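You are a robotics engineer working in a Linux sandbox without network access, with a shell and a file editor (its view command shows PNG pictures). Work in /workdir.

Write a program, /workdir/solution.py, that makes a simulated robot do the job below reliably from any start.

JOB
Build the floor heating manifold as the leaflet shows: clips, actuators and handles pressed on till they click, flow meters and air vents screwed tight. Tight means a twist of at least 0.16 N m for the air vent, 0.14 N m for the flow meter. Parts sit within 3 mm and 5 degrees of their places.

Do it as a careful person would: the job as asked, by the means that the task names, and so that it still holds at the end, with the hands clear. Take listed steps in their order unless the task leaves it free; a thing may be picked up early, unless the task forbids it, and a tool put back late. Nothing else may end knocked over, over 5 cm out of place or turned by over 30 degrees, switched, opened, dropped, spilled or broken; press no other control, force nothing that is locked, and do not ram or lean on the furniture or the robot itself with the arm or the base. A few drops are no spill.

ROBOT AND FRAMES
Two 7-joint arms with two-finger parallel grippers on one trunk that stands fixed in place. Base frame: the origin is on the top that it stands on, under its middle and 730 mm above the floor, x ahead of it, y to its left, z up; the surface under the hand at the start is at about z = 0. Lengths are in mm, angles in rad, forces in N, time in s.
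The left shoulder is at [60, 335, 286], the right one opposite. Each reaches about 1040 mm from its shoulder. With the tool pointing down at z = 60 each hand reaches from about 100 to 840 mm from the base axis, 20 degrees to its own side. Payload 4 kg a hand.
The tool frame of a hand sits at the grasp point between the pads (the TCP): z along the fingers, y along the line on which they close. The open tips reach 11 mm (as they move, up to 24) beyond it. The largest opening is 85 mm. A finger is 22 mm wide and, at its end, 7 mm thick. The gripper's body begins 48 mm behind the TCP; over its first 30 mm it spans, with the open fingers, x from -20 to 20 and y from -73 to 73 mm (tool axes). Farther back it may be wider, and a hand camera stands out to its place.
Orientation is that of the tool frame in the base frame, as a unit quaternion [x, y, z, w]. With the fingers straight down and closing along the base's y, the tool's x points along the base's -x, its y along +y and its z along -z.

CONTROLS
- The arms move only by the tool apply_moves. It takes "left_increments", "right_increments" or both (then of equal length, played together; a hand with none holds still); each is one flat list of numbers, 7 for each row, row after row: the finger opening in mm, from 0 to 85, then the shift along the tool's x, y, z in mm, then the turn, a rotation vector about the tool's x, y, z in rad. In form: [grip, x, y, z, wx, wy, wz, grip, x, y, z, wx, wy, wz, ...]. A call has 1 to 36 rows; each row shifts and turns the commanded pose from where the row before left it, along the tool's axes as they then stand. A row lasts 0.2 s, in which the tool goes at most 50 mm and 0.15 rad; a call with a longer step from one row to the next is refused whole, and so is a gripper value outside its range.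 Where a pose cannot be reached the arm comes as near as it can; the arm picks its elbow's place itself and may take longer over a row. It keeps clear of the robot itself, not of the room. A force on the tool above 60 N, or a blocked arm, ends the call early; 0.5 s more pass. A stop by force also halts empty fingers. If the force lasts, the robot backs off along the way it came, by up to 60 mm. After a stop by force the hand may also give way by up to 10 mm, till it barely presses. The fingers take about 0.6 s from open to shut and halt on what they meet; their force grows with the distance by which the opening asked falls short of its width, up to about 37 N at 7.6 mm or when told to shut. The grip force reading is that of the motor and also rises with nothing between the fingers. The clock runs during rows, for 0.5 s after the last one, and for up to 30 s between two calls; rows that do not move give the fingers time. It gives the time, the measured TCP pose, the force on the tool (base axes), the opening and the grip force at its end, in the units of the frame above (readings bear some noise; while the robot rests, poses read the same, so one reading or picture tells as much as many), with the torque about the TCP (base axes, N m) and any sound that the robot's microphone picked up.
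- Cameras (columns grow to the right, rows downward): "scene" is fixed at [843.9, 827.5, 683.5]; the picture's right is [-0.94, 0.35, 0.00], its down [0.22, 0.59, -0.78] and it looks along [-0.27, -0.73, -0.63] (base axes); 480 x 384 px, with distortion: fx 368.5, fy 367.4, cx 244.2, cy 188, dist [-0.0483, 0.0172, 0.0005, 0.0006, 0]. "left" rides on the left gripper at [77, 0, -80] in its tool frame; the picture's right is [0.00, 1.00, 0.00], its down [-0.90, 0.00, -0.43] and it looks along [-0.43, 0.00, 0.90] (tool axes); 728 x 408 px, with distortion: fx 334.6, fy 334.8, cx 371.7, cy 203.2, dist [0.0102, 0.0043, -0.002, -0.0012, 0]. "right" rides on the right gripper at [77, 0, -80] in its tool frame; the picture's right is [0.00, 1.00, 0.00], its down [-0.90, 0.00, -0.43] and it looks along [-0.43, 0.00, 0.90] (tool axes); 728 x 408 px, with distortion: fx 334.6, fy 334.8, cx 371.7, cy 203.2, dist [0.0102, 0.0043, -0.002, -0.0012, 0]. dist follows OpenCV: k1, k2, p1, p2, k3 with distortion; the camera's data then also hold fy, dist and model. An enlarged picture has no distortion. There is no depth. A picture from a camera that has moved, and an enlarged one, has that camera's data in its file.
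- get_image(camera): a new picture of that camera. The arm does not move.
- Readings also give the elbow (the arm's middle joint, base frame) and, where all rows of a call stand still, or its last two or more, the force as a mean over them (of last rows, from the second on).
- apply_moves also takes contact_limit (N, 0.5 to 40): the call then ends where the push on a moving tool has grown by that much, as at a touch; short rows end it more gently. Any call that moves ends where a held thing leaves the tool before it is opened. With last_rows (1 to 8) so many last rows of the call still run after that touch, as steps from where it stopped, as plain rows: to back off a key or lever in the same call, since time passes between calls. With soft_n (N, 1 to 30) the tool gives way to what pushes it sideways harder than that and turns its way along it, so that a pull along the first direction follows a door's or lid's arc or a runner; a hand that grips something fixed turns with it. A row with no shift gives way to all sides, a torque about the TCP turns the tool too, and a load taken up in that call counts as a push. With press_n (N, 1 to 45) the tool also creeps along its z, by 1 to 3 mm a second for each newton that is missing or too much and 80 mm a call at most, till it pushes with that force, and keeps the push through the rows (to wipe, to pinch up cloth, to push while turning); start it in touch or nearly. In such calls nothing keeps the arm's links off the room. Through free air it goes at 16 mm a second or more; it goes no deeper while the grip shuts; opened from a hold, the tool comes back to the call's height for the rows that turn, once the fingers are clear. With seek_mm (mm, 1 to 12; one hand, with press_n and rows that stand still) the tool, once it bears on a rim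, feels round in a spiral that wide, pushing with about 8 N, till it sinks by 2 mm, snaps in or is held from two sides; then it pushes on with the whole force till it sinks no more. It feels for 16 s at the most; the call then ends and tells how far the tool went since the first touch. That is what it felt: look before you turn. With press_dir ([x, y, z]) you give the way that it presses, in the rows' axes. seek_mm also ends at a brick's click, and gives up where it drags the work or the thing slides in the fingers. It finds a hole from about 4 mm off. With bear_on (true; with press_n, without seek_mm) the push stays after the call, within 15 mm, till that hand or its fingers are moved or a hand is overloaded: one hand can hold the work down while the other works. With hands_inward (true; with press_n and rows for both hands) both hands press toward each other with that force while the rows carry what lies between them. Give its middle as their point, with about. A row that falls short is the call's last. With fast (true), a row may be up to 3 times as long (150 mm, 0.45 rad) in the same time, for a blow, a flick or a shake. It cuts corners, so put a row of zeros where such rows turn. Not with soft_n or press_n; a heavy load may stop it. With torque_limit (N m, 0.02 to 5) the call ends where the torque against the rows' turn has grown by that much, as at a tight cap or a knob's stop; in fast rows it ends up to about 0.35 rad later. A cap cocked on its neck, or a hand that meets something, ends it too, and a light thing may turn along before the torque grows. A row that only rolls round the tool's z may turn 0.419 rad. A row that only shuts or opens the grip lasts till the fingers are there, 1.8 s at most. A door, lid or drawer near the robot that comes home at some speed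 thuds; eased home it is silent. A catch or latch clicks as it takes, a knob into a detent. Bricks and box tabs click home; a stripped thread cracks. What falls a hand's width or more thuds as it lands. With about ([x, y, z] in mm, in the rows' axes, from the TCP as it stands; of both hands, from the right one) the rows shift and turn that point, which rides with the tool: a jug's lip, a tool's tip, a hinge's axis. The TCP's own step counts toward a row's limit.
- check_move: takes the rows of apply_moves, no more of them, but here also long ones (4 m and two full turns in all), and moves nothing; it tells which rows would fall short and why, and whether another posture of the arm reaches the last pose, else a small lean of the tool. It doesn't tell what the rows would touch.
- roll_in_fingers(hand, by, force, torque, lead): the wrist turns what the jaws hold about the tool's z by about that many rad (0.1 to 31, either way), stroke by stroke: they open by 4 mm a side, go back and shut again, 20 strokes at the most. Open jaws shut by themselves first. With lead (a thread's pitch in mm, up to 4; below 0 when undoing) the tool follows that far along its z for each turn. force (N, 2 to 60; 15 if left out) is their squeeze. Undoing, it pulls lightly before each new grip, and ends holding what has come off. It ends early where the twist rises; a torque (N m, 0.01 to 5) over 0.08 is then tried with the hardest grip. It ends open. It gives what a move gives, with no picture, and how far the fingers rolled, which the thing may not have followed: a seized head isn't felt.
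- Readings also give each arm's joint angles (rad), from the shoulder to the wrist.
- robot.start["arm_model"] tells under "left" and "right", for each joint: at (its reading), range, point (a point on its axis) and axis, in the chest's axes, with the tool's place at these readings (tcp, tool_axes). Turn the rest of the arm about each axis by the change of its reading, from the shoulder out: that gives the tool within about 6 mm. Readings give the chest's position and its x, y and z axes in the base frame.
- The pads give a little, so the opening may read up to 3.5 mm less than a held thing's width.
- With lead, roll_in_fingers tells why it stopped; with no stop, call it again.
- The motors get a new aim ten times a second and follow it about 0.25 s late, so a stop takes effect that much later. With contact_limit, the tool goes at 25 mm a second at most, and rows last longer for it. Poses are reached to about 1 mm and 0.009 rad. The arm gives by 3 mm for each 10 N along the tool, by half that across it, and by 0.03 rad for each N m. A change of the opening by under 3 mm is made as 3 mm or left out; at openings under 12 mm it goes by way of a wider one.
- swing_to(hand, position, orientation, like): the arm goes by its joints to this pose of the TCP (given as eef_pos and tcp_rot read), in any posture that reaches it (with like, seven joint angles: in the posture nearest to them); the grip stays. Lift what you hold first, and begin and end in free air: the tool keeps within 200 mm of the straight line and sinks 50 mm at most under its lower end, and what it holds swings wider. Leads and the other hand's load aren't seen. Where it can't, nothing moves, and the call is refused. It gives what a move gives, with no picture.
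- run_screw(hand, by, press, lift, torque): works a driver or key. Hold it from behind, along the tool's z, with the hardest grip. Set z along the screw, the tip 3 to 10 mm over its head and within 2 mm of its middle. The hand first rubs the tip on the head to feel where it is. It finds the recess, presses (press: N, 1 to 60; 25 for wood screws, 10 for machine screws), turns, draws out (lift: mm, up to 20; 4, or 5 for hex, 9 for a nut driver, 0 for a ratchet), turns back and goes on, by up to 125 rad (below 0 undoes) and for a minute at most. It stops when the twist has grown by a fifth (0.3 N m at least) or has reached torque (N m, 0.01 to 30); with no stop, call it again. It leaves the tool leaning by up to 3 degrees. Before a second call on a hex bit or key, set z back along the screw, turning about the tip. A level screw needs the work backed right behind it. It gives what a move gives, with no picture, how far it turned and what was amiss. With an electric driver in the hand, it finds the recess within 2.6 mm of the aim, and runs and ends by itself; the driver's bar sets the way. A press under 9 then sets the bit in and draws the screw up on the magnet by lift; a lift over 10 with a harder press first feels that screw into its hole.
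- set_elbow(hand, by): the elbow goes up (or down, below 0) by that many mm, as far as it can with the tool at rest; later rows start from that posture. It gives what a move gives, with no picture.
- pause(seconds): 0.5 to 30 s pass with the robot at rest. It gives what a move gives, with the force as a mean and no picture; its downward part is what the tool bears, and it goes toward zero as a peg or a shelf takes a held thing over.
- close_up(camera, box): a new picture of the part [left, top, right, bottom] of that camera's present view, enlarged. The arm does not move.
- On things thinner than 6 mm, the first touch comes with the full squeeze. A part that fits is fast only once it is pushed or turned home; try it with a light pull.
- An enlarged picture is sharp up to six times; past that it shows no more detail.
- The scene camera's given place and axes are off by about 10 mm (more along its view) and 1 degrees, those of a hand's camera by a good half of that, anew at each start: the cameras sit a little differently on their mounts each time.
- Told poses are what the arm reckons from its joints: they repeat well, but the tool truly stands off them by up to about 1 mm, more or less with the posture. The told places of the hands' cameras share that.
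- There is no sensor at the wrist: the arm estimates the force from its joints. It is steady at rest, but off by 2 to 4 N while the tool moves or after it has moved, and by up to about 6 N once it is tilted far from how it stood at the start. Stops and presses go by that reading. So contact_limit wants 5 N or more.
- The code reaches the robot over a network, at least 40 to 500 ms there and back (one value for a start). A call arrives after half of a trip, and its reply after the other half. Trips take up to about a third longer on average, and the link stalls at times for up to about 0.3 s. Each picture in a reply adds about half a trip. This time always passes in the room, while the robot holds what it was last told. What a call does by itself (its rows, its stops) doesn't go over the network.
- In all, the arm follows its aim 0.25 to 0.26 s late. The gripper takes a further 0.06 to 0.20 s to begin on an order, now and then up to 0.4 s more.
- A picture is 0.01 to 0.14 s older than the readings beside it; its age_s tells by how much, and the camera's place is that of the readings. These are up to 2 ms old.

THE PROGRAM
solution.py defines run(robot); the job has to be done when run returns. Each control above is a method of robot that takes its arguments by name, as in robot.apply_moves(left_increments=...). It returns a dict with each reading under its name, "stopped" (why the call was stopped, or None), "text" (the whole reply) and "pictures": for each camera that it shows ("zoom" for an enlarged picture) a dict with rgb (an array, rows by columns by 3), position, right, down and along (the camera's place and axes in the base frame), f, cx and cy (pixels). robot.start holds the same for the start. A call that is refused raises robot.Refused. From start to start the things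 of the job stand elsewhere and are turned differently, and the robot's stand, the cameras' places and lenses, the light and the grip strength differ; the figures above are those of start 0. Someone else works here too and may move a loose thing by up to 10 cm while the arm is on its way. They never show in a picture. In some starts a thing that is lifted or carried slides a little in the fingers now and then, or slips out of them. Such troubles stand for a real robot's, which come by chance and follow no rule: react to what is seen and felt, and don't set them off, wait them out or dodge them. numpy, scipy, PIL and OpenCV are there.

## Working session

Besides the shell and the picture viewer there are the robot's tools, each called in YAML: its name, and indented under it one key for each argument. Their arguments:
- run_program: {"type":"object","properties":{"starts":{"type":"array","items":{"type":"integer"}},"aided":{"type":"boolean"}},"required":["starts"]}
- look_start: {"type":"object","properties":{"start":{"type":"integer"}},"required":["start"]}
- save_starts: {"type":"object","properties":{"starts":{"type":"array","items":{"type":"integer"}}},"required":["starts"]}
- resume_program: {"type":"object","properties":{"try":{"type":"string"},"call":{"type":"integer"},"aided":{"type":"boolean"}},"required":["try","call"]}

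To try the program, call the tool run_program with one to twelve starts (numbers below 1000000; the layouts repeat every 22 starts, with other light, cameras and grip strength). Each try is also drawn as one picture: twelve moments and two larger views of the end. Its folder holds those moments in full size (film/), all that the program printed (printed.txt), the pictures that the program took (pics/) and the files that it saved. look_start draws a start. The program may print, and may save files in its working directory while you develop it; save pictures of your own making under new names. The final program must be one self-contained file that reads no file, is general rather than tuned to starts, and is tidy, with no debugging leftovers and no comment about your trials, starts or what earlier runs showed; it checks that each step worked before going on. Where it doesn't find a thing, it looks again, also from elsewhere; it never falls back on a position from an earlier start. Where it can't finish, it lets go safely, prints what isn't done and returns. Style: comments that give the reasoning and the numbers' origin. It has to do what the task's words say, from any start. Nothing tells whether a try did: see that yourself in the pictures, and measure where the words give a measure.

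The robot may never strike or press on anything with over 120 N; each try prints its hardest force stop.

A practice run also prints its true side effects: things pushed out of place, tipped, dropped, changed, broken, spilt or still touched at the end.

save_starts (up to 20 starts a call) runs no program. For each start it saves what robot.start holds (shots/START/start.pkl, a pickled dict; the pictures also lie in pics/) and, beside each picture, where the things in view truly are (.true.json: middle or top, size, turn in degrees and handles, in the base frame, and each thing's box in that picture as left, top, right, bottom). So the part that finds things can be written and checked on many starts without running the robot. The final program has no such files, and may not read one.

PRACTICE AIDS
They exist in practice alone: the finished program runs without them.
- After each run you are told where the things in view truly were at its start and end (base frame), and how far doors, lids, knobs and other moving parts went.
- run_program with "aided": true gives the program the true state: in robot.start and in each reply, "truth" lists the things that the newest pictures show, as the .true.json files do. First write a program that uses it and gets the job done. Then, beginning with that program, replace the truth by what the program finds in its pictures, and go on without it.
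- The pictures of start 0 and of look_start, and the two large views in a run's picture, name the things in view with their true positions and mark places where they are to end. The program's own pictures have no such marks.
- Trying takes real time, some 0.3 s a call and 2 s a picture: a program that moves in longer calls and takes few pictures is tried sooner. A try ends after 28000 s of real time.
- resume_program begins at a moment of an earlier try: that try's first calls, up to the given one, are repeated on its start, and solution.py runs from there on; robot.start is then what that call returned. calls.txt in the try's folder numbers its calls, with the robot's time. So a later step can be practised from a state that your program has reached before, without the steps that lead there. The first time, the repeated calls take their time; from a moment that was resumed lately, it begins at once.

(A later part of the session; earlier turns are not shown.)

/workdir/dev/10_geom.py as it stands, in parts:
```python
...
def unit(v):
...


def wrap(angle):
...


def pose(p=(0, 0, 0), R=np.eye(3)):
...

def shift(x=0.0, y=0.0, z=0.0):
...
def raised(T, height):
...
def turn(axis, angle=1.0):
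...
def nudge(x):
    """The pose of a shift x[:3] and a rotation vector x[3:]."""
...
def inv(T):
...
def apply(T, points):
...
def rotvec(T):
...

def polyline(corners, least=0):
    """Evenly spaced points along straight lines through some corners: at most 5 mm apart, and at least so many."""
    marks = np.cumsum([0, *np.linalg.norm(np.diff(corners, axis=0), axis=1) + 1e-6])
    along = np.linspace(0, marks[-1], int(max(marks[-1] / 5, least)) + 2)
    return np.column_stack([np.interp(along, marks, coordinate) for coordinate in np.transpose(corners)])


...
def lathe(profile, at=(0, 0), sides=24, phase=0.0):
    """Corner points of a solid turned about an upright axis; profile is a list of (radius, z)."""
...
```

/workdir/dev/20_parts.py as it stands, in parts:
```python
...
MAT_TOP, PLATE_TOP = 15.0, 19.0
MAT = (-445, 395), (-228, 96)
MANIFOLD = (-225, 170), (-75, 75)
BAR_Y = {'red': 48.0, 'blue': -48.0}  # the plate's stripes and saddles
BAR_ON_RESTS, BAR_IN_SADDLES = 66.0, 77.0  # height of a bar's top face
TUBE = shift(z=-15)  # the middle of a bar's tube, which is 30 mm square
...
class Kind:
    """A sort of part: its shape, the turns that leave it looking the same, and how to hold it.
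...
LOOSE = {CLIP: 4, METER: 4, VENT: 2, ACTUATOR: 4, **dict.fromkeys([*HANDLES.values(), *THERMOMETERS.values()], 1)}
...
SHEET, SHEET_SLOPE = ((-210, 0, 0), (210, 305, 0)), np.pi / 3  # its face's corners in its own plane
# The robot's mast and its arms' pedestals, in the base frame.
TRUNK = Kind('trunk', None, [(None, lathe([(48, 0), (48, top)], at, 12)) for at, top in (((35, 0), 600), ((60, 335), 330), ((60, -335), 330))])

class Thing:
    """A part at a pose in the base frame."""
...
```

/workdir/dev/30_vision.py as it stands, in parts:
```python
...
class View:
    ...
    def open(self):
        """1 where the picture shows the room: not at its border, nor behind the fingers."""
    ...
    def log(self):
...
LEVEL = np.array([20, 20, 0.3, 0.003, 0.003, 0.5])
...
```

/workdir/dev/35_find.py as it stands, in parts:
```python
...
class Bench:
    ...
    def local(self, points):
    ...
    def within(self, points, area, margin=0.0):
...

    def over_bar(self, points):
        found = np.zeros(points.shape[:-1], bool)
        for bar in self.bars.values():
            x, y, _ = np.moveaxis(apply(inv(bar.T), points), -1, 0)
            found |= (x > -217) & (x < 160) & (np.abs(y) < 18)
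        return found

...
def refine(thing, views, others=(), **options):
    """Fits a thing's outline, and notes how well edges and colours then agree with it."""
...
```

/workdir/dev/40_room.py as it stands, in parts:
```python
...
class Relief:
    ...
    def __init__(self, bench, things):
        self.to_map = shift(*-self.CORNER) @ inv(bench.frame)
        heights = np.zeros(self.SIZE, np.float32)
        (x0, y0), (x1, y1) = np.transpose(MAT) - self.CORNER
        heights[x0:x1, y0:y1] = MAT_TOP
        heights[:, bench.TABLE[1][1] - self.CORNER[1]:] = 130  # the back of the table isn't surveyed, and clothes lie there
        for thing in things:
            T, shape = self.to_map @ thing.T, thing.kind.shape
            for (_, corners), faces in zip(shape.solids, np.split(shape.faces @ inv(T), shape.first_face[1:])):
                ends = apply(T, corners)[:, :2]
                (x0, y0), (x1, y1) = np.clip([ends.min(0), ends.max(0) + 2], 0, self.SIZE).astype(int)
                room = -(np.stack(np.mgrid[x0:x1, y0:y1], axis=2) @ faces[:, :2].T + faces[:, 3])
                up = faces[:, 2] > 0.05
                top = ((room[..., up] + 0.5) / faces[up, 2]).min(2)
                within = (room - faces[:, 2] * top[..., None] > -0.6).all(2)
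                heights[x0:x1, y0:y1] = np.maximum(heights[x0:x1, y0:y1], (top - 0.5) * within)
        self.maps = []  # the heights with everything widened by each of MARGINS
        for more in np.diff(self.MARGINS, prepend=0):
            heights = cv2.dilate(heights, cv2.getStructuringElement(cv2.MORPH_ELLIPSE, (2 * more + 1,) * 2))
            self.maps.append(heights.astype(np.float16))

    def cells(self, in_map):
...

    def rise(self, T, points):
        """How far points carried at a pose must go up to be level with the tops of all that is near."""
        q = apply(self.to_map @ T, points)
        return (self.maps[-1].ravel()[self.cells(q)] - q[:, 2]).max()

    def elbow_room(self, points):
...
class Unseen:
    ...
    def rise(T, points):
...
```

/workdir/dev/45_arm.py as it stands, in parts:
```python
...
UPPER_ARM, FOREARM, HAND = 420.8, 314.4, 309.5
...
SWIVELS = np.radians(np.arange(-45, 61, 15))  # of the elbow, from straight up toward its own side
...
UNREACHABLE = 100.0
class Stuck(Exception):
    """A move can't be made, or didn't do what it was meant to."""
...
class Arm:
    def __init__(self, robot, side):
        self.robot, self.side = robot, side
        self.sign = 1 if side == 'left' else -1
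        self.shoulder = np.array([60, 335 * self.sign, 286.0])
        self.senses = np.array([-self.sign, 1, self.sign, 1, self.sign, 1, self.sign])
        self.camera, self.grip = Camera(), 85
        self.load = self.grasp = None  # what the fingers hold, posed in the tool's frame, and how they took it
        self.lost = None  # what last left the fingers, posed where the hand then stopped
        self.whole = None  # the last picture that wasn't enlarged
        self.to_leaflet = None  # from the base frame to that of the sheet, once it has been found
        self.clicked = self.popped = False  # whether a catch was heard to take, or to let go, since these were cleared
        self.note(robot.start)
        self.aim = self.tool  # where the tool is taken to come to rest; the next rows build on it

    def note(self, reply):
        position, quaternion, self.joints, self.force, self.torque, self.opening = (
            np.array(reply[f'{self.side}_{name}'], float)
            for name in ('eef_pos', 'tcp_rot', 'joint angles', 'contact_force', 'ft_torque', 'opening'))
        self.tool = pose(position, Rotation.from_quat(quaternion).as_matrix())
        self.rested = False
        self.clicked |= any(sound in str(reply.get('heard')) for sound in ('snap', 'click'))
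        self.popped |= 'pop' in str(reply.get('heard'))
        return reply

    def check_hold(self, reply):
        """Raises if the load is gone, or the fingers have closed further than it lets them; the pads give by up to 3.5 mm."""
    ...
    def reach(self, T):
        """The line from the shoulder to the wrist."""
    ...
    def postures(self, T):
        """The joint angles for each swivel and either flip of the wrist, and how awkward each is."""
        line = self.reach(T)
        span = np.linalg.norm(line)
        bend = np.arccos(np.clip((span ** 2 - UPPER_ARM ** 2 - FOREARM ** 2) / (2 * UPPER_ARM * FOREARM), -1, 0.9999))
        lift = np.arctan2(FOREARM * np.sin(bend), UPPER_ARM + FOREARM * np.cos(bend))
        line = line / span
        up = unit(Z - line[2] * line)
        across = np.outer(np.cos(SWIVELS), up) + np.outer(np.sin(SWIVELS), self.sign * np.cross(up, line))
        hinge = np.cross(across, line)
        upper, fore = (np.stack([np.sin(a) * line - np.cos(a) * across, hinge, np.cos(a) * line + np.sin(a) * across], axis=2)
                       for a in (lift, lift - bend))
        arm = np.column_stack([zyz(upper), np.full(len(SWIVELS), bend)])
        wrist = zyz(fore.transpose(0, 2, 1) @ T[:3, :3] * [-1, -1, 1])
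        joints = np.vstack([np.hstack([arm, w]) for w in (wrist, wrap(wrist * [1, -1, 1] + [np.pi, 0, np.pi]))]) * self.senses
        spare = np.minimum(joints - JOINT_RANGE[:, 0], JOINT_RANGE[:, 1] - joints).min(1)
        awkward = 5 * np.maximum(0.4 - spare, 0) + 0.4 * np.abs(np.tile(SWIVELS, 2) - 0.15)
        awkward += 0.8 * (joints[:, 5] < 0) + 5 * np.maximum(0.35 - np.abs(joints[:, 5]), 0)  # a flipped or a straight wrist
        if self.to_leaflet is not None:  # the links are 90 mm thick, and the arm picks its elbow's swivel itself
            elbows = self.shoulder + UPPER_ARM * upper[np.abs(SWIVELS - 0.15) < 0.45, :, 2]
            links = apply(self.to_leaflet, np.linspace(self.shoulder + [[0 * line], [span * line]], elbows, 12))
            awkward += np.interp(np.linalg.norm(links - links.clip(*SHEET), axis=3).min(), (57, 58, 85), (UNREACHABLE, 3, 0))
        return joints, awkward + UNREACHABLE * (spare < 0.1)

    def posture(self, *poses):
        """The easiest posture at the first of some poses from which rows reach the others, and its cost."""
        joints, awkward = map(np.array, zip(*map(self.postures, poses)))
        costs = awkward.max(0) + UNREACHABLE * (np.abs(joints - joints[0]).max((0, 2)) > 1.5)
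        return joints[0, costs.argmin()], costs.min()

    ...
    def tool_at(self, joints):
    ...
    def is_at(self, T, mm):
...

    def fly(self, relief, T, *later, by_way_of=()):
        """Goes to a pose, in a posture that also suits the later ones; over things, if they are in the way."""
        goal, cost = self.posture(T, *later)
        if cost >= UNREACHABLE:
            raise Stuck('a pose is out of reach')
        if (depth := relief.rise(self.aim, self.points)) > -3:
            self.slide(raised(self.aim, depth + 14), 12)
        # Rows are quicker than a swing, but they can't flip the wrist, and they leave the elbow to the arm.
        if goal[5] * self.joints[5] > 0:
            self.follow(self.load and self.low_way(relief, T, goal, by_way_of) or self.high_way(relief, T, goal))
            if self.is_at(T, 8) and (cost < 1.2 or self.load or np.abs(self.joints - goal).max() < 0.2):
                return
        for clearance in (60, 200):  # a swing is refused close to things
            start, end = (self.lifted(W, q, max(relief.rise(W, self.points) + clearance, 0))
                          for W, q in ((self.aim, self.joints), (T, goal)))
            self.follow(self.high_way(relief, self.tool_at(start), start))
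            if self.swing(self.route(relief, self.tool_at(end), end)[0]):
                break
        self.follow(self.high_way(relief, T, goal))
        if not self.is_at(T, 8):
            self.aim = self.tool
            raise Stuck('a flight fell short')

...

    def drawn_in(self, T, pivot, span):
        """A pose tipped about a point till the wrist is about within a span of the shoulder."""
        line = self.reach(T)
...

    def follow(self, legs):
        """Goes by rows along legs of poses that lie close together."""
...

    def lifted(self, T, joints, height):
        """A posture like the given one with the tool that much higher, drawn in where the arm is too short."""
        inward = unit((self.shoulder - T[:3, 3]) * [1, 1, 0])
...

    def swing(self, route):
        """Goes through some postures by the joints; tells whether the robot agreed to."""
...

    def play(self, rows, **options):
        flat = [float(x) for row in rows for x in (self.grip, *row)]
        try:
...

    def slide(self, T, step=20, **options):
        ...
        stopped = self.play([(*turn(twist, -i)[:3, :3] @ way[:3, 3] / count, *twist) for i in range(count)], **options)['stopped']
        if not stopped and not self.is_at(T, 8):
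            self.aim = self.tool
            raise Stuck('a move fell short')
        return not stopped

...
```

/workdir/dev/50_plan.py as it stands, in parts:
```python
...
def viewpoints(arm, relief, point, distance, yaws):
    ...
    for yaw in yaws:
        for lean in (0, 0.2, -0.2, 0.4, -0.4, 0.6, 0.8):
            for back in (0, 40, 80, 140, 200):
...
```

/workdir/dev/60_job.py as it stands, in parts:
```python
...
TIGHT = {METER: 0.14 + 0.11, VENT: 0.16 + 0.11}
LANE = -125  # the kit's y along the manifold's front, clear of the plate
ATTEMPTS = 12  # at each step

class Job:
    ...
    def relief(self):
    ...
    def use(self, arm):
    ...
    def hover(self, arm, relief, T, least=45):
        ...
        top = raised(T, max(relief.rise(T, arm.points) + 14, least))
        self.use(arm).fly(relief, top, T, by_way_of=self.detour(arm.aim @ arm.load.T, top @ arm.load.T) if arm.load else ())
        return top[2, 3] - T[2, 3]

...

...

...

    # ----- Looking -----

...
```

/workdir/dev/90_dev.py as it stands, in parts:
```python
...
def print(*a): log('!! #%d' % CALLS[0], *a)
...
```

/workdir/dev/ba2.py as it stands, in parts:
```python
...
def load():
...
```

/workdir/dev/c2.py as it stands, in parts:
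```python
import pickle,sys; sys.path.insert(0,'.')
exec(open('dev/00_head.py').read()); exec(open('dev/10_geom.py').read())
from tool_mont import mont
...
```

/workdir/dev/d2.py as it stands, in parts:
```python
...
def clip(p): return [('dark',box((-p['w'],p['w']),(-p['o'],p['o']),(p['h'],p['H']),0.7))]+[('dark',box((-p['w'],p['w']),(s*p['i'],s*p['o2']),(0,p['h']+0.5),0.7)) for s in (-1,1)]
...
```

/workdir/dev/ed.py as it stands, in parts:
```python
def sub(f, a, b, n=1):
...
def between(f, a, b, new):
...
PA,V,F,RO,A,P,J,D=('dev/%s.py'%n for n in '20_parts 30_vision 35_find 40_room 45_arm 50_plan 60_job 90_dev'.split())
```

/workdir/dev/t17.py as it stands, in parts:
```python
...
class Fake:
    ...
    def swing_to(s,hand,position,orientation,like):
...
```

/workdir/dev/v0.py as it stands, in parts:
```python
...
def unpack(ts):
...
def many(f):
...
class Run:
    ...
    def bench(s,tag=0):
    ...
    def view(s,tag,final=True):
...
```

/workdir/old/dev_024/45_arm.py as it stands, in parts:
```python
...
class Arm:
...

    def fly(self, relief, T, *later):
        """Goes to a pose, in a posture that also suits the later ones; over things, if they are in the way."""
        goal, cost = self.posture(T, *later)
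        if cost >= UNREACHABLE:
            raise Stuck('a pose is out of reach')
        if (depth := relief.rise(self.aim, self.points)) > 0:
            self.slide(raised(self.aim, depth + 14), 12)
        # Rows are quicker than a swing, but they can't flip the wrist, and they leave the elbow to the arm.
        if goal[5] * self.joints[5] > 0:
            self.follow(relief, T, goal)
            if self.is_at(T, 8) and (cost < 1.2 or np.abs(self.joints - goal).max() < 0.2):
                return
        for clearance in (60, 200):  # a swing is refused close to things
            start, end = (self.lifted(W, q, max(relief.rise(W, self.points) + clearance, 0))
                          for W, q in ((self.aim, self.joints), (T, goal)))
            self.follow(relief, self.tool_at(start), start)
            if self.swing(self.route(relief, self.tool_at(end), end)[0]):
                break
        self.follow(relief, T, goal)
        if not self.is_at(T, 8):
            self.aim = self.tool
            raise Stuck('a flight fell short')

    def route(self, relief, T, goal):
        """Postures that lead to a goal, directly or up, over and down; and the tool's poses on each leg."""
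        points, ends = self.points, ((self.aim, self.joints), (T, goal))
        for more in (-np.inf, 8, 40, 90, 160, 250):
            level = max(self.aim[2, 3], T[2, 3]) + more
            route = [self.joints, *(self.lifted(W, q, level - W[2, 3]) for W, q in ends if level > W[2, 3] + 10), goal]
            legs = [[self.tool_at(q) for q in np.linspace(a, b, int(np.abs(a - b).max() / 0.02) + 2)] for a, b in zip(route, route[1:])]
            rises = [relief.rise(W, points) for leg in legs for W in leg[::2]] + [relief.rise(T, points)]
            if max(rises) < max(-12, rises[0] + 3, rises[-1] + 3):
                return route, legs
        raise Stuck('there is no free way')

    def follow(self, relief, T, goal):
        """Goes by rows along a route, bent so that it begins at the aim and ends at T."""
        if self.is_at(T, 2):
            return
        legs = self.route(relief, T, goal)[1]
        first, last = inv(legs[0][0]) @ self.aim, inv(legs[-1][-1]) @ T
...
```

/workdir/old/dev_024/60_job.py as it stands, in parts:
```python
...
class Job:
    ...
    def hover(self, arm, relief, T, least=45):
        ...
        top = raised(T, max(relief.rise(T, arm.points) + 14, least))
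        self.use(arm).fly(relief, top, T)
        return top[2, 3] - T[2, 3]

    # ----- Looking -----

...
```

```bash
cd /workdir && for h in "1.3" "7.6" "8.2" "8.4" "7.3" "6.3"; do for f in runs/02[47]_start*/log.txt; do grep -v " swing " $f | grep -B12 -A4 "high $h\$" | awk -v h="high $h" -v f=$f 'BEGIN{RS="--\n"} { if ($0 ~ /mount (flow meter|air vent)/ || h=="high 7.3") print f"\n"$0}' | grep -v "low_way\|local bar" | sed 's/F \[.*Mz [-0-9.]* //' | cut -c1-170; done; done | head -100
```

```text
runs/027_start27/log.txt
   #313 apply l {'contact_limit': 5} [318.5   9.5  65.2] w 15.7 STOP
  take l flow meter[299.6  20.1  43. ] t0 q0.55 w16/34 c0.3 lean 0 z 62.0
   #318 see flow meter q0.43 [ 0.1  2.8 -0. ] [-0.  -0.  -4.9]
   #321 apply l {} [299.4  22.5  62.6] w 15.7 
== #321 mount flow meter at 25 mm on the flow bar (cpu 98, pics 84, 1981 s, sim 817)
   #324 hand flow meter q0.41 [-0.  -0.  -0.6] [ 0.2 -0.1 -0. ]
   #324 hand flow meter q0.52 [0.1 0.1 2.3] [ 0.   0.5 -0. ]
   #324 hand flow meter q0.52 [ 0.   0.1 -1.4] [-0.   0.5 -0. ]
   #324 hand flow meter q0.39 [-0.   0.  -2.8] [ 0. -0.  0.]
   #327 apply l {'contact_limit': 5} [ 25.5  47.9 136.4] w 15.7 
   high 1.3
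   #328 roll_ l {'by': 31, 'force': 20, 'torque': 0.25, 'lead': 1.5} [ 25.   47.5 134.1] w 23.0 fingers rolled: 15.359 | strokes: 6
   #329 roll_ l {'by': 31, 'force': 20, 'torque': 0.25, 'lead': 1.5} [ 25.9  47.4 132.4] w 24.3 fingers rolled: 5.62 | strokes: 4 | stopped: the twist at the wrist rose t
   #333 see flow meter q0.82 [0.2 0.1 0.3] [-0.3  0.6 -2.1]

runs/027_start27/log.txt
   #404 apply l {'contact_limit': 5} [  12.9 -158.7   69.4] w 16.0 
  take l flow meter[  20.  -160.6   43. ] t0 q0.55 w16/34 c0.0 lean 0 z 62.0
   #409 see flow meter q0.85 [-0.6 -0.1  0. ] [ 0.   0.  -0.8]
   #412 apply l {} [  19.3 -161.2   62.6] w 16.0 
== #412 mount flow meter at -25 mm on the flow bar (cpu 125, pics 107, 2570 s, sim 1102)
   #415 hand flow meter q0.63 [ 0.   0.3 -0.3] [ 0.2  0.2 -0. ]
   #415 hand flow meter q0.64 [ 0.   0.3 -4.3] [ 0.2  0.2 -0. ]
   #415 hand flow meter q0.32 [ 0.   0.1 -0.8] [-0.   0.1 -0. ]
   #415 hand flow meter q0.35 [-0.   0.  -0.8] [-0.   0.1  0. ]
   #418 apply l {'contact_limit': 5} [-23.7  46.2 136.3] w 16.0 STOP
   high 7.6
   #419 apply l {'press_n': 6} [-24.   46.8 133.8] w 16.0 
   #420 apply l {'press_n': 2} [-24.   46.9 133.8] w 16.0 
   #421 roll_ l {'by': 31, 'force': 20, 'torque': 0.25, 'lead': 1.5} [-24.5  46.9 129.1] w 24.3 fingers rolled: 17.977 | strokes: 6
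   #422 roll_ l {'by': 31, 'force': 20, 'torque': 0.25, 'lead': 1.5} [-23.6  46.9 128.4] w 24.3 fingers rolled: 0.75 | strokes: 3 | stopped: the twist at the wrist rose t

runs/027_start22/log.txt
   #334 apply l {'contact_limit': 5} [316.5 -90.   58.1] w 16.0 
  take l flow meter[299.1 -99.9  43. ] t0 q0.55 w16/34 c0.3 lean 0 z 62.0
   #344 see flow meter q0.82 [-0.4 -0.4 -0. ] [0.  0.  1.7]
   #347 apply l {} [ 298.6 -100.7   63.3] w 16.0 
== #347 mount flow meter at 75 mm on the flow bar (cpu 96, pics 92, 1877 s, sim 870)
   #350 hand flow meter q0.68 [0.  0.1 0.3] [-0.   0.3 -0. ]
   #350 hand flow meter q0.68 [ 0.   0.1 -3.7] [-0.   0.3 -0. ]
   #350 hand flow meter q0.40 [-0.   0.  -6.5] [-0.1 -0.1 -0. ]
   #350 hand flow meter q0.32 [ 0.  0. -0.] [ 0.2  0.1 -0. ]
   #353 apply l {'contact_limit': 5} [ 73.2  46.7 137.4] w 16.0 STOP
   high 8.2
   #354 apply l {'press_n': 6} [ 73.1  46.8 137.4] w 16.0 
   #355 apply l {'press_n': 9, 'seek_mm': 3} [ 73.8  46.7 134.6] w 16.0 the left tool went since the first touch: [0.0, 0.5, -2.7] | stopped in row 3 (left hand): it sank
   #356 apply l {'press_n': 2} [ 73.8  46.7 134.6] w 16.0 
   #357 roll_ l {'by': 31, 'force': 20, 'torque': 0.25, 'lead': 1.5} [ 74.9  46.6 129.8] w 24.3 fingers rolled: 15.359 | strokes: 6

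runs/027_start22/log.txt
   #538 apply l {'contact_limit': 5} [252.9 -53.   51.1] w 29.6 
  take l air vent[240.6 -60.1  40. ] t0 q0.55 w30/46 c0.3 lean 0 z 57.0
   #542 see air vent q0.82 [-0.  -0.5  0.1] [ 0.   0.  13.7]
   #545 apply l {} [240.7 -60.7  58.8] w 29.6 
== #545 mount air vent at 145 mm on the flow bar (cpu 134, pics 138, 3952 s, sim 1715)
   #548 hand air vent q0.53 [ 0.   0.1 -0.2] [0.3 0.  0. ]
   #548 hand air vent q0.51 [ 0.   0.1 -3.8] [ 0.2  0.2 -0. ]
   #548 hand air vent q0.32 [-0.   0.   0.2] [-0.1 -0.   0. ]
   #548 hand air vent q0.39 [ 0.  -0.2  1.5] [ 0.2  0.2 -0. ]
   #551 apply l {'contact_limit': 5} [146.   47.5 132.9] w 29.6 STOP
   high 8.4
   #552 apply l {'press_n': 6} [146.   47.4 132.9] w 29.6 
   #553 apply l {'press_n': 9, 'seek_mm': 3} [144.7  47.6 129.5] w 29.6 the left tool went since the first touch: [-0.4, -1.3, -3.4] | stopped in row 3 (left hand): it sa
   #554 apply l {'press_n': 2} [144.7  47.6 129.5] w 29.6 
   #555 roll_ l {'by': 31, 'force': 20, 'torque': 0.27, 'lead': 1.5} [145.3  47.5 125. ] w 44.8 fingers rolled: 17.977 | strokes: 6

runs/027_start20/log.txt
  #691 update [-458.3 -236.2] blue handle[-458.3 -235.9   12. ] t0 q0.75
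  take r blue handle[-458.3 -235.9   12. ] t0 q0.75 w17/35 c2.5 lean 0 z 28.0
   #694 see blue handle q0.85 [-0.3 -0.3 -0. ] [ 0.  -0.  -0.1]
   #696 apply r {} [-458.7 -235.4   29. ] w 16.8 
== #696 mount blue handle at -193 mm on the return bar (cpu 162, pics 182, 4760 s, sim 2040)
   #699 hand blue handle q0.65 [ 0.1 -0.1 -0.8] [-0.1 -0.2  0.1]
   #699 hand blue handle q0.64 [ 0.1 -0.1 -4.6] [-0.1 -0.2  0.1]
   #699 hand blue handle q0.44 [-0.  -0.1 -0.5] [0.  0.  0.1]
   #699 hand blue handle q0.64 [ 0.1 -0.1  4. ] [-0.1 -0.2  0.1]
   #702 apply r {'contact_limit': 5} [-191.9  -49.6  119. ] w 16.8 STOP
   high 7.3
   #703 apply r {'press_n': 6} [-191.6  -50.   119.3] w 16.8 
   #704 apply r {'press_n': 9, 'seek_mm': 3} [-192.1  -49.2  113.3] w 16.8 the right tool went since the first touch: [-0.9, -0.5, -6.2] | stopped in row 3 (right hand): 
   #705 apply r {'press_n': 2} [-192.2  -49.3  113.3] w 16.8 
   #706 apply r {'press_n': 25} [-192.4  -49.5  111.7] w 16.8 heard: snap

runs/027_start27/log.txt
   #271 apply l {'contact_limit': 5} [340.2 -20.3  64.9] w 15.7 STOP
  take l flow meter[320.2 -20.3  46.1] t0 q0.55 w16/34 c0.3 lean 0 z 65.1
   #276 see flow meter q0.77 [-2.2 -0.2 -0.2] [0.1 0.  4.6]
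   #279 apply l {} [318.1 -20.8  65.7] w 15.7 
== #279 mount flow meter at 75 mm on the flow bar (cpu 91, pics 75, 1483 s, sim 637)
   #282 hand flow meter q0.63 [-0.1  0.2  2.7] [ 0.  -0.5 -0. ]
   #282 hand flow meter q0.64 [-0.1  0.2 -1.2] [ 0.  -0.5 -0. ]
   #282 hand flow meter q0.63 [-0.1  0.2 -5.1] [ 0.  -0.5 -0. ]
   #282 hand flow meter q0.36 [0.  0.  0.6] [0.1 0.2 0. ]
   #285 apply l {'contact_limit': 5} [ 74.4  47.4 138.2] w 15.7 STOP
   high 6.3
   #286 apply l {'press_n': 6} [ 74.4  47.4 138.1] w 15.7 
   #287 apply l {'press_n': 9, 'seek_mm': 3} [ 73.5  49.5 138.3] w 15.7 the left tool went since the first touch: [-2.1, -0.6, 0.2] | stopped in row 3 (left hand): it san
   #288 apply l {'press_n': 2} [ 73.5  49.3 138.3] w 15.7 
   #289 roll_ l {'by': 31, 'force': 20, 'torque': 0.25, 'lead': 1.5} [ 75.3  47.8 135.4] w 24.0 fingers rolled: 15.359 | strokes: 6
```

```bash
cd /workdir
cat dev/ed.py; cat > dev/t35.py <<'E'
# multi-start last look, on recorded ones
exec(open('dev/v0.py').read())
import re
for name in sys.argv[1:]:
    R=Run(name); lines=open(R.d+'/log.txt').read().split('\n')
    tags=[int(re.match(r'\s+#(\d+) see',l).group(1)) for p,l in zip(lines,lines[1:]) if p.startswith('  take') and re.match(r'\s+#(\d+) see',l)]
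    for f in R.fits:
        if f['what']=='one' and f['tags'][0] in tags and 'before' in f:
            t=unpack(f['things'])[0]
            if t.quality>0.72 or t.kind not in LOOSE: continue
            v=R.view(f['tags'][0]); b=R.bench(f['tags'][0]); T0=np.array(f['before']); t0=time.time()
            if t.tilt<0.1 and b.within(t.middle,MAT,10) and 'thermo' not in t.kind.name: T0=raised(T0,MAT_TOP-apply(T0,t.kind.shape.corners)[:,2].min())
            others=[o for o in b.fixed if o is not b.woodwork]
            tr=[Thing(t.kind,shift(*d)@T0) for d in [np.zeros(3)]+[r*turn(Z,a)[:3,0] for r,n in((4,6),(8,6)) for a in np.arange(n)*2*np.pi/n+r/4*0.5]]
            qs=[refine(x,[v],others,doubt=LEVEL) for x in tr]; k=np.argmax(qs); d=tr[k].middle-t.middle
            print(name,f['tags'][0],t.kind.name,'t%d'%np.degrees(t.tilt),'%.2f -> %.2f (first %.2f)'%(t.quality,qs[k],qs[0]),k,d.round(1),'***'*int(np.linalg.norm(d)>1),'%.1fs'%(time.time()-t0))
E
OMP_NUM_THREADS=1 python3 dev/t35.py 027_start2{2,3,4,5} > v/a.txt & OMP_NUM_THREADS=1 python3 dev/t35.py 027_start2{0,6,7,9} 024_start1{0,1,2,3,4,5,6,7,8,9} > v/b.txt; wait; cat v/a.txt v/b.txt | wc -l; grep -h '\*\*\*' v/a.txt v/b.txt; sort -k9 v/a.txt v/b.txt | awk '{for(i=1;i<=NF;i++) if($i=="->" && $(i+1)<0.6) print}'
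```

```text
def sub(f, a, b, n=1):
    s=open(f).read(); assert s.count(a)>=1, (f,a[:60]); assert n!=1 or s.count(a)==1, (f,a[:60],s.count(a)); open(f,'w').write(s.replace(a,b))
def between(f, a, b, new):
    s=open(f).read(); i=s.index(a); j=s.index(b,i) if b else len(s); open(f,'w').write(s[:i]+new+s[j:])
PA,V,F,RO,A,P,J,D=('dev/%s.py'%n for n in '20_parts 30_vision 35_find 40_room 45_arm 50_plan 60_job 90_dev'.split())
109
027_start24 187 clip t0 0.21 -> 0.86 (first 0.47) 2 [-1.3  6.  -3.3] *** 0.2s
027_start24 476 flow meter t0 0.51 -> 0.80 (first 0.51) 6 [ 0.3 -3.   0. ] *** 0.3s
027_start20 464 air vent t90 -0.22 -> -0.21 (first -0.22) 4 [-2.7 -1.3 -0. ] *** 0.4s
027_start27 318 flow meter t0 0.43 -> 0.79 (first 0.43) 4 [-1.1 -4.2  0. ] *** 0.2s
027_start27 792 actuator t0 -0.14 -> -0.13 (first -0.14) 9 [-8.2  1.5  0. ] *** 0.3s
027_start29 399 flow meter t0 0.65 -> 0.73 (first 0.73) 3 [-0.1 -1.  -2.9] *** 0.2s
024_start11 453 air vent t89 -0.36 -> -0.29 (first -0.36) 12 [ 8.4 -2.2  0. ] *** 0.2s
024_start13 611 actuator t0 -0.38 -> -0.34 (first -0.38) 12 [ 7.6 -0.2 -0. ] *** 0.2s
024_start16 328 flow meter t0 0.52 -> 0.83 (first 0.83) 8 [-0.4  1.6 -4.2] *** 0.2s
024_start17 468 air vent t0 0.71 -> 0.76 (first 0.75) 4 [ 0.1  1.  -2. ] *** 0.2s
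027_start20 464 air vent t90 -0.22 -> -0.21 (first -0.22) 4 [-2.7 -1.3 -0. ] *** 0.4s
024_start11 453 air vent t89 -0.36 -> -0.29 (first -0.36) 12 [ 8.4 -2.2  0. ] *** 0.2s
024_start10 418 air vent t90 0.57 -> 0.58 (first 0.57) 1 [-0.  0. -0.]  0.2s
027_start26 524 air vent t90 0.57 -> 0.57 (first 0.57) 4 [-0. -0.  0.]  0.2s
027_start27 792 actuator t0 -0.14 -> -0.13 (first -0.14) 9 [-8.2  1.5  0. ] *** 0.3s
024_start13 611 actuator t0 -0.38 -> -0.34 (first -0.38) 12 [ 7.6 -0.2 -0. ] *** 0.2s
024_start17 255 clip t90 0.45 -> 0.46 (first 0.45) 3 [ 0. -0.  0.]  0.2s
027_start26 268 clip t160 0.46 -> 0.46 (first 0.46) 0 [0. 0. 0.]  0.2s
024_start14 700 actuator t90 0.56 -> 0.56 (first 0.56) 4 [-0.1 -0.  -0. ]  0.2s
027_start25 208 clip t0 0.57 -> 0.57 (first 0.57) 1 [ 0.  0. -0.]  0.2s
027_start26 211 clip t69 0.57 -> 0.58 (first 0.57) 4 [-0.   0.1  0. ]  0.2s
027_start22 264 clip t90 0.59 -> 0.59 (first 0.59) 2 [ 0. -0. -0.]  0.2s
027_start23 257 clip t179 0.59 -> 0.59 (first 0.59) 3 [-0. -0. -0.]  0.2s
027_start24 100 actuator t90 0.59 -> 0.59 (first 0.59) 6 [ 0. -0. -0.]  0.3s
```

```bash
cd /workdir && python3 - <<'E'
exec(open('dev/ed.py').read())
G='dev/10_geom.py'
sub(G,'''def polyline(corners, least=0):
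    """Evenly spaced points along straight lines through some corners: at most 5 mm apart, and at least so many."""
    marks = np.cumsum([0, *np.linalg.norm(np.diff(corners, axis=0), axis=1) + 1e-6])
    along = np.linspace(0, marks[-1], int(max(marks[-1] / 5, least)) + 2)
    return np.column_stack([np.interp(along, marks, coordinate) for coordinate in np.transpose(corners)])
''','''def polyline(corners):
    """Evenly spaced points along straight lines through some corners, at most 5 mm apart."""
    marks = np.cumsum([0, *np.linalg.norm(np.diff(corners, axis=0), axis=1) + 1e-6])
    along = np.linspace(0, marks[-1], int(marks[-1] / 5) + 2)
    return np.column_stack([np.interp(along, marks, coordinate) for coordinate in np.transpose(corners)])


def straight(A, B):
    """Poses along the line from one to another that is turned the same way."""
    return [pose(point, A[:3, :3]) for point in polyline([A[:3, 3], B[:3, 3]])]
''')
sub(PA,'''TRUNK = Kind('trunk', None, [(None, lathe([(48, 0), (48, top)], at, 12)) for at, top in (((35, 0), 600), ((60, 335), 330), ((60, -335), 330))])''',
'''MAST = np.array([35, 0])
TRUNK = Kind('trunk', None, [(None, lathe([(48, 0), (48, top)], at, 12)) for at, top in ((MAST, 600), ((60, 335), 330), ((60, -335), 330))])''')
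sub(RO,'''    def rise(self, T, points):
        """How far points carried at a pose must go up to be level with the tops of all that is near."""
        q = apply(self.to_map @ T, points)
        return (self.maps[-1].ravel()[self.cells(q)] - q[:, 2]).max()
''','''    def rise(self, T, points, margin=12):
        """How far points carried at a pose must go up to be level with the tops of all that is within a margin."""
        q = apply(self.to_map @ T, points)
        return (self.maps[np.searchsorted(self.MARGINS[:-1], margin)].ravel()[self.cells(q)] - q[:, 2]).max()
''')
sub(RO,'''        self.to_map = shift(*-self.CORNER) @ inv(bench.frame)
''','''        self.bench, self.to_map = bench, shift(*-self.CORNER) @ inv(bench.frame)
''')
sub(F,'''    def over_bar(self, points):''','''    def peril(self, points):
        """About how likely a part that falls at each point is to end out of reach: on the floor, or in the manifold.

        It rolls some 60 mm on the mat and three times as far on the bare table.
        """
        local, (low, high) = self.local(points)[..., :2], np.transpose(MAT) + (np.transpose(self.TABLE) - np.transpose(MAT)) / 3
        return np.exp(-np.minimum(local - low, high - local).min(-1).clip(0) / 60) + 0.5 * self.within(points, MANIFOLD)

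    def tracks(self, start, end):
        """Ways to carry a part along: directly or by the lane, and first out from among its neighbours to any side."""
        (x0, y0, z), (x1, y1, _) = self.local([start, end])
        ways = [[], [(x1, LANE)], [(x0, y1)], [(x1, y0)], [(x0, LANE)]] + [[(x, LANE), (x1, LANE)] for x in (x0, -270, 215)]
        exits = [[]] + [[(x0 + 50 * np.cos(a), y0 + 50 * np.sin(a))] for a in np.arange(8) * np.pi / 4]
        return [apply(self.frame, polyline([(x, y, z) for x, y in [(x0, y0), *out, *way, (x1, y1)]])) for out in exits for way in ways]

    def over_bar(self, points):''')
sub(PA,'''MANIFOLD = (-225, 170), (-75, 75)
''','''MANIFOLD = (-225, 170), (-75, 75)
LANE = -125  # y of a way along the manifold's front, clear of the plate
''')
sub(J,'''LANE = -125  # the kit's y along the manifold's front, clear of the plate
''','')
sub(A,'''        self.clicked = self.popped = False  # whether a catch was heard to take, or to let go, since these were cleared
''','''        self.shunned = []  # poses that it has failed to get to
        self.clicked = self.popped = False  # whether a catch was heard to take, or to let go, since these were cleared
''')
sub(A,'''        self.rested = False
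        self.clicked |=''','''        self.rested = False
        self.twisted = self.joints[1] < 0 or abs(self.joints[2]) > 2.2  # the shoulder has turned inside out
        if self.joints[1] < 0:  # the same place of the elbow, in the angles that postures() gives
            self.joints[:3] = wrap(self.joints[:3] * [1, -1, 1] + [np.pi, 0, np.pi])
        self.clicked |=''')
between(A,'''        if self.to_leaflet is not None:  # the links''','''    def posture(self, *poses):''','''        awkward += np.interp(np.pi / 2 - np.arcsin(line[2]) - lift, (0, 0.2), (5, 0))  # an upright upper arm may twist the shoulder
        awkward += 10 * sum(np.linalg.norm(self.reach(W) - span * line) < 50 and W[:3, 0] @ T[:3, 0] > 0.9 for W in self.shunned)
        # The links are 90 mm thick, and the arm picks its elbow's swivel itself.  It halts with them 125 mm from the mast's axis.
        elbows = self.shoulder + UPPER_ARM * upper[np.abs(SWIVELS - 0.15) < 0.45, :, 2]
        links = np.linspace(self.shoulder + [[0 * line], [span * line]], elbows, 12)
        awkward += np.interp(np.linalg.norm(links[:, :, 1:, :2] - MAST, axis=3).min(), (139, 140, 190), (UNREACHABLE, 3, 0))
        if self.to_leaflet is not None:
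            links = apply(self.to_leaflet, links)
            awkward += np.interp(np.linalg.norm(links - links.clip(*SHEET), axis=3).min(), (57, 58, 85), (UNREACHABLE, 3, 0))
        return joints, awkward + UNREACHABLE * (spare < 0.1)

''')
between(A,'''    def fly(self''','''    def drawn_in(''','''    def fly(self, relief, T, *later):
        """Goes to a pose, in a posture that also suits the later ones; over things, if they are in the way."""
        goal, cost = self.posture(T, *later)
        if cost >= UNREACHABLE:
            raise Stuck('a pose is out of reach')
        # Rows are quicker than a swing, but they can't flip the wrist or right the shoulder, and they leave the elbow to the arm.
        if goal[5] * self.joints[5] > 0 and not self.twisted:
            self.follow(self.load and self.low_way(relief, T, goal) or self.high_way(relief, T, goal))
            if self.is_at(T, 8) and not self.twisted and (cost < 1.2 or self.load or np.abs(self.joints - goal).max() < 0.2):
                return
        self.swing(relief, T, goal)
        self.follow(self.high_way(relief, T, goal))
        if not self.is_at(T, 8):
            self.aim = self.tool
            self.shunned.append(T)
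            raise Stuck('a flight fell short')

    def arc(self, A, a, B, b, count=None):
        """The tool's poses as the joints go evenly from a to b, bent so that they begin at A and end at B."""
        poses = [self.tool_at(q) for q in np.linspace(a, b, count or int(np.abs(a - b).max() / 0.02) + 2)]
        bends = np.linspace(*([*D[:3, 3], *rotvec(D)] for D in (inv(poses[0]) @ A, inv(poses[-1]) @ B)), len(poses))
        return [W @ nudge(bend) for W, bend in zip(poses, bends)]

    def lifted(self, T, joints, height):
        """A pose that much higher, drawn in or out where the arm needs it, and a posture for it like the given one."""
        if height < 5:
            return T, joints
        inward = unit((self.shoulder - T[:3, 3]) * [1, 1, 0])
        poses = [shift(*(d * inward + height * Z)) @ T for d in (0, 40, -40, 80, -80, 130)]
        q, awkward = map(np.array, zip(*map(self.postures, poses)))
        i, k = np.unravel_index((awkward + np.abs(q - joints).sum(2) + np.arange(len(poses))[:, None]).argmin(), awkward.shape)
        return poses[i], q[i, k]

    def high_way(self, relief, T, goal):
        """Legs of poses that lead to a goal: directly, or else up, over and down, no higher than need be."""
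        if self.is_at(T, 2):
            return []
        points, ways = self.points, []
        start = raised(self.aim, depth + 14) if (depth := relief.rise(self.aim, points)) > -3 else self.aim
        most = max(-12, *(relief.rise(W, points) + 3 for W in (start, T)))
        for more in (-np.inf, 8, 40, 90, 160, 250):
            level = max(start[2, 3], T[2, 3]) + more
            (A, a), (B, b) = (self.lifted(W, q, level - W[2, 3]) for W, q in ((start, self.joints), (T, goal)))
            legs = [straight(start, A), self.arc(A, a, B, b), straight(B, T)]
            if all(relief.rise(W, points) < most for leg in legs for W in leg[::2]):
                ways.append((max(map(self.cost, legs[1][::6])), [straight(self.aim, start), *legs]))
                if ways[-1][0] < max(self.cost(start), self.cost(T)) + 3:
                    break
        if not ways:
            self.shunned.append(T)
            raise Stuck('there is no free way')
        return min(ways, key=lambda way: way[0])[1]

    def low_way(self, relief, T, goal):
        """Legs that take the load just clear of what lies below, along the track where a fall would do least harm.

        The hand turns as it would if the joints went straight to the goal, but not in the first and last
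        30 mm; what it has no time for on the way it does at the safest point.  None if the arm can't follow.
        """
        bench, middle, points = relief.bench, self.load.middle, self.points
        turns = self.arc(self.aim, self.joints, T, goal, 400)
        span = max(690, *(np.linalg.norm(self.reach(W)) for W in (self.aim, T)))  # the elbow stays bent by 0.7 rad
        least = int(np.abs(goal - self.joints).max() / 0.025) + 14

        def along(track, stride):
            """The risk of a track, and every so many of the tool's poses along it."""
            halt = bench.peril(track).argmin()
            track = np.insert(track, [halt] * (least - len(track)), track[halt], axis=0)
            steps = np.arange(0, len(track), stride)
            poses = [turns[int(np.interp(i, (6, len(track) - 7), (0, len(turns) - 1)))] for i in steps]
            poses = [self.drawn_in(shift(*point - apply(W, middle)) @ W, point, span) for point, W in zip(track[steps], poses)]
            # Where the load was taken, all is known to a mm or two, so the margin starts small.
            heights = np.array([W[2, 3] + relief.rise(W, points, 2 + i) + 10 for i, W in zip(steps, poses)])
            heights[[0, -1]] = np.maximum(heights[[0, -1]], (self.aim[2, 3], T[2, 3]))
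            heights = (heights - 4 * np.abs(steps - steps[:, None])).max(1)  # gentle slopes, which the lagging arm keeps to
            poses = [raised(W, z - W[2, 3]) for W, z in zip(poses, heights)]
            falls = np.array([apply(W, middle)[2] for W in poses]) - MAT_TOP
            return stride * (1 + bench.peril(track[steps]) * falls).sum(), poses

        worst = max(self.cost(self.aim), self.cost(T)) + 2
        for track in sorted(bench.tracks(apply(self.aim, middle), apply(T, middle)), key=lambda track: along(track, 3)[0])[:20]:
            poses, joints = along(track, 1)[1], self.joints
            for W in poses[::3]:
                options, awkward = self.postures(W)
                best = (np.abs(options - joints).sum(1) + awkward).argmin()
                if awkward[best] > worst or np.abs(options[best] - joints).max() > 0.7:
                    break
                joints = options[best]
            else:
                return [straight(self.aim, poses[0]), poses, straight(poses[-1], T)]
        return None

''')
between(A,'''    def lifted(self, T, joints, height):
        """A posture like''','''    def play(self''','''    def swing(self, relief, T, goal):
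        """Goes by the joints to a posture like the goal, high over its pose, if the robot agrees to."""
        points = self.points
        for clearance in (60, 130, 200, 300):  # a swing is refused close to things
            (A, a), (B, b) = (self.lifted(W, q, relief.rise(W, points) + clearance) for W, q in ((self.aim, self.joints), (T, goal)))
            if all(relief.rise(W, points) < -30 for W in self.arc(A, a, B, b)[::2]):
                self.follow(self.high_way(relief, A, a))
                with contextlib.suppress(self.robot.Refused):
                    # Short pieces keep the tool near their straight line, as swing_to asks.
                    for q in np.linspace(self.joints, b, int(np.abs(self.joints - b)[:6].max() / 0.8) + 2)[1:]:
                        W = self.tool_at(q)
                        reply = self.note(self.robot.swing_to(hand=self.side, position=W[:3, 3].tolist(), like=q.tolist(),
                                                              orientation=Rotation.from_matrix(W[:3, :3]).as_quat().tolist()))
                        self.aim = self.tool
                        self.check_hold(reply)
                    return

''')
sub(A,'''        if not stopped and not self.is_at(T, 8):
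            self.aim = self.tool
''','''        if not stopped and not self.is_at(T, 8):
            self.aim = self.tool
            self.shunned.append(T)
''')
between(J,'''        self.use(arm).fly(relief, top, T, by_way_of''','''    # ----- Looking''','''        self.use(arm).fly(relief, top, T)
        return top[2, 3] - T[2, 3]

''')
sub(P,'''for lean in (0, 0.2, -0.2, 0.4, -0.4, 0.6, 0.8):''','''for lean in (0, 0.2, -0.2, 0.4, -0.4, 0.6, -0.6, 0.8):''')
E
grep -n "def sight" -A22 dev/50_plan.py | head -5; cat dev/t32.py
```

```text
230:def sight(point, distance, yaw, lean=(0, 0, 0)):
231-    """The tool's pose from which the camera looks straight at a point."""
232-    return shift(*point) @ turn(lean) @ turn(Z, yaw) @ DOWN @ shift(*-apply(Camera.TOLD, distance * Z))
233-
234-
# dry survey: do all the views plan, for every recorded layout?
src=open('dev/t17.py').read().split("for name in sys.argv")[0]; exec(src)
for name in sys.argv[1:]:
    r=Run(name); b0=r.bench(0); f=Fake(); j=f.job=Job(f); j.bench=Bench(b0.plate); out=[]
    try:
        for arm in j.arms:
            arm.slide(raised(arm.aim, max(330 - arm.aim[2, 3], 1)))
            j.views_round(arm,0,-40,430,(0,1,2)); j.views_round(arm,330*arm.sign,-20,430,(3,2,1,0)); out.append(arm.tool[:3,3].round())
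        j.bench=b0
        for a in j.arms: a.to_leaflet=inv(b0.furniture[-1].T@turn(X,SHEET_SLOPE))
        for arm in j.arms[::-1]:
            for x,q in ((110,0.5),(-60,2)): j.views_round(arm,x*arm.sign,-30,220,[q])
        ok=[]
        for x, y, distance, radius in ([(x, -20, 400, 350) for x in (330, -360, 0)] + [(x, 0, 230, 140) for x in (-190, -80, 30, 140)]+ [(x, y, 330, 230) for x in (330, -330, 0, -560) for y in (-130, 110)]):
            point = apply(j.bench.frame, (x, y, 0)); arm = min(j.arms, key=lambda arm: np.linalg.norm(point - arm.shoulder))
            try: j.views_round(arm,x,y,distance,(0,1,2,3))
            except Stuck as e: ok.append((x,y,str(e)))
        print(name,'ok',*out,ok,flush=True)
    except Stuck as e: print(name,'STUCK',e,flush=True)
```

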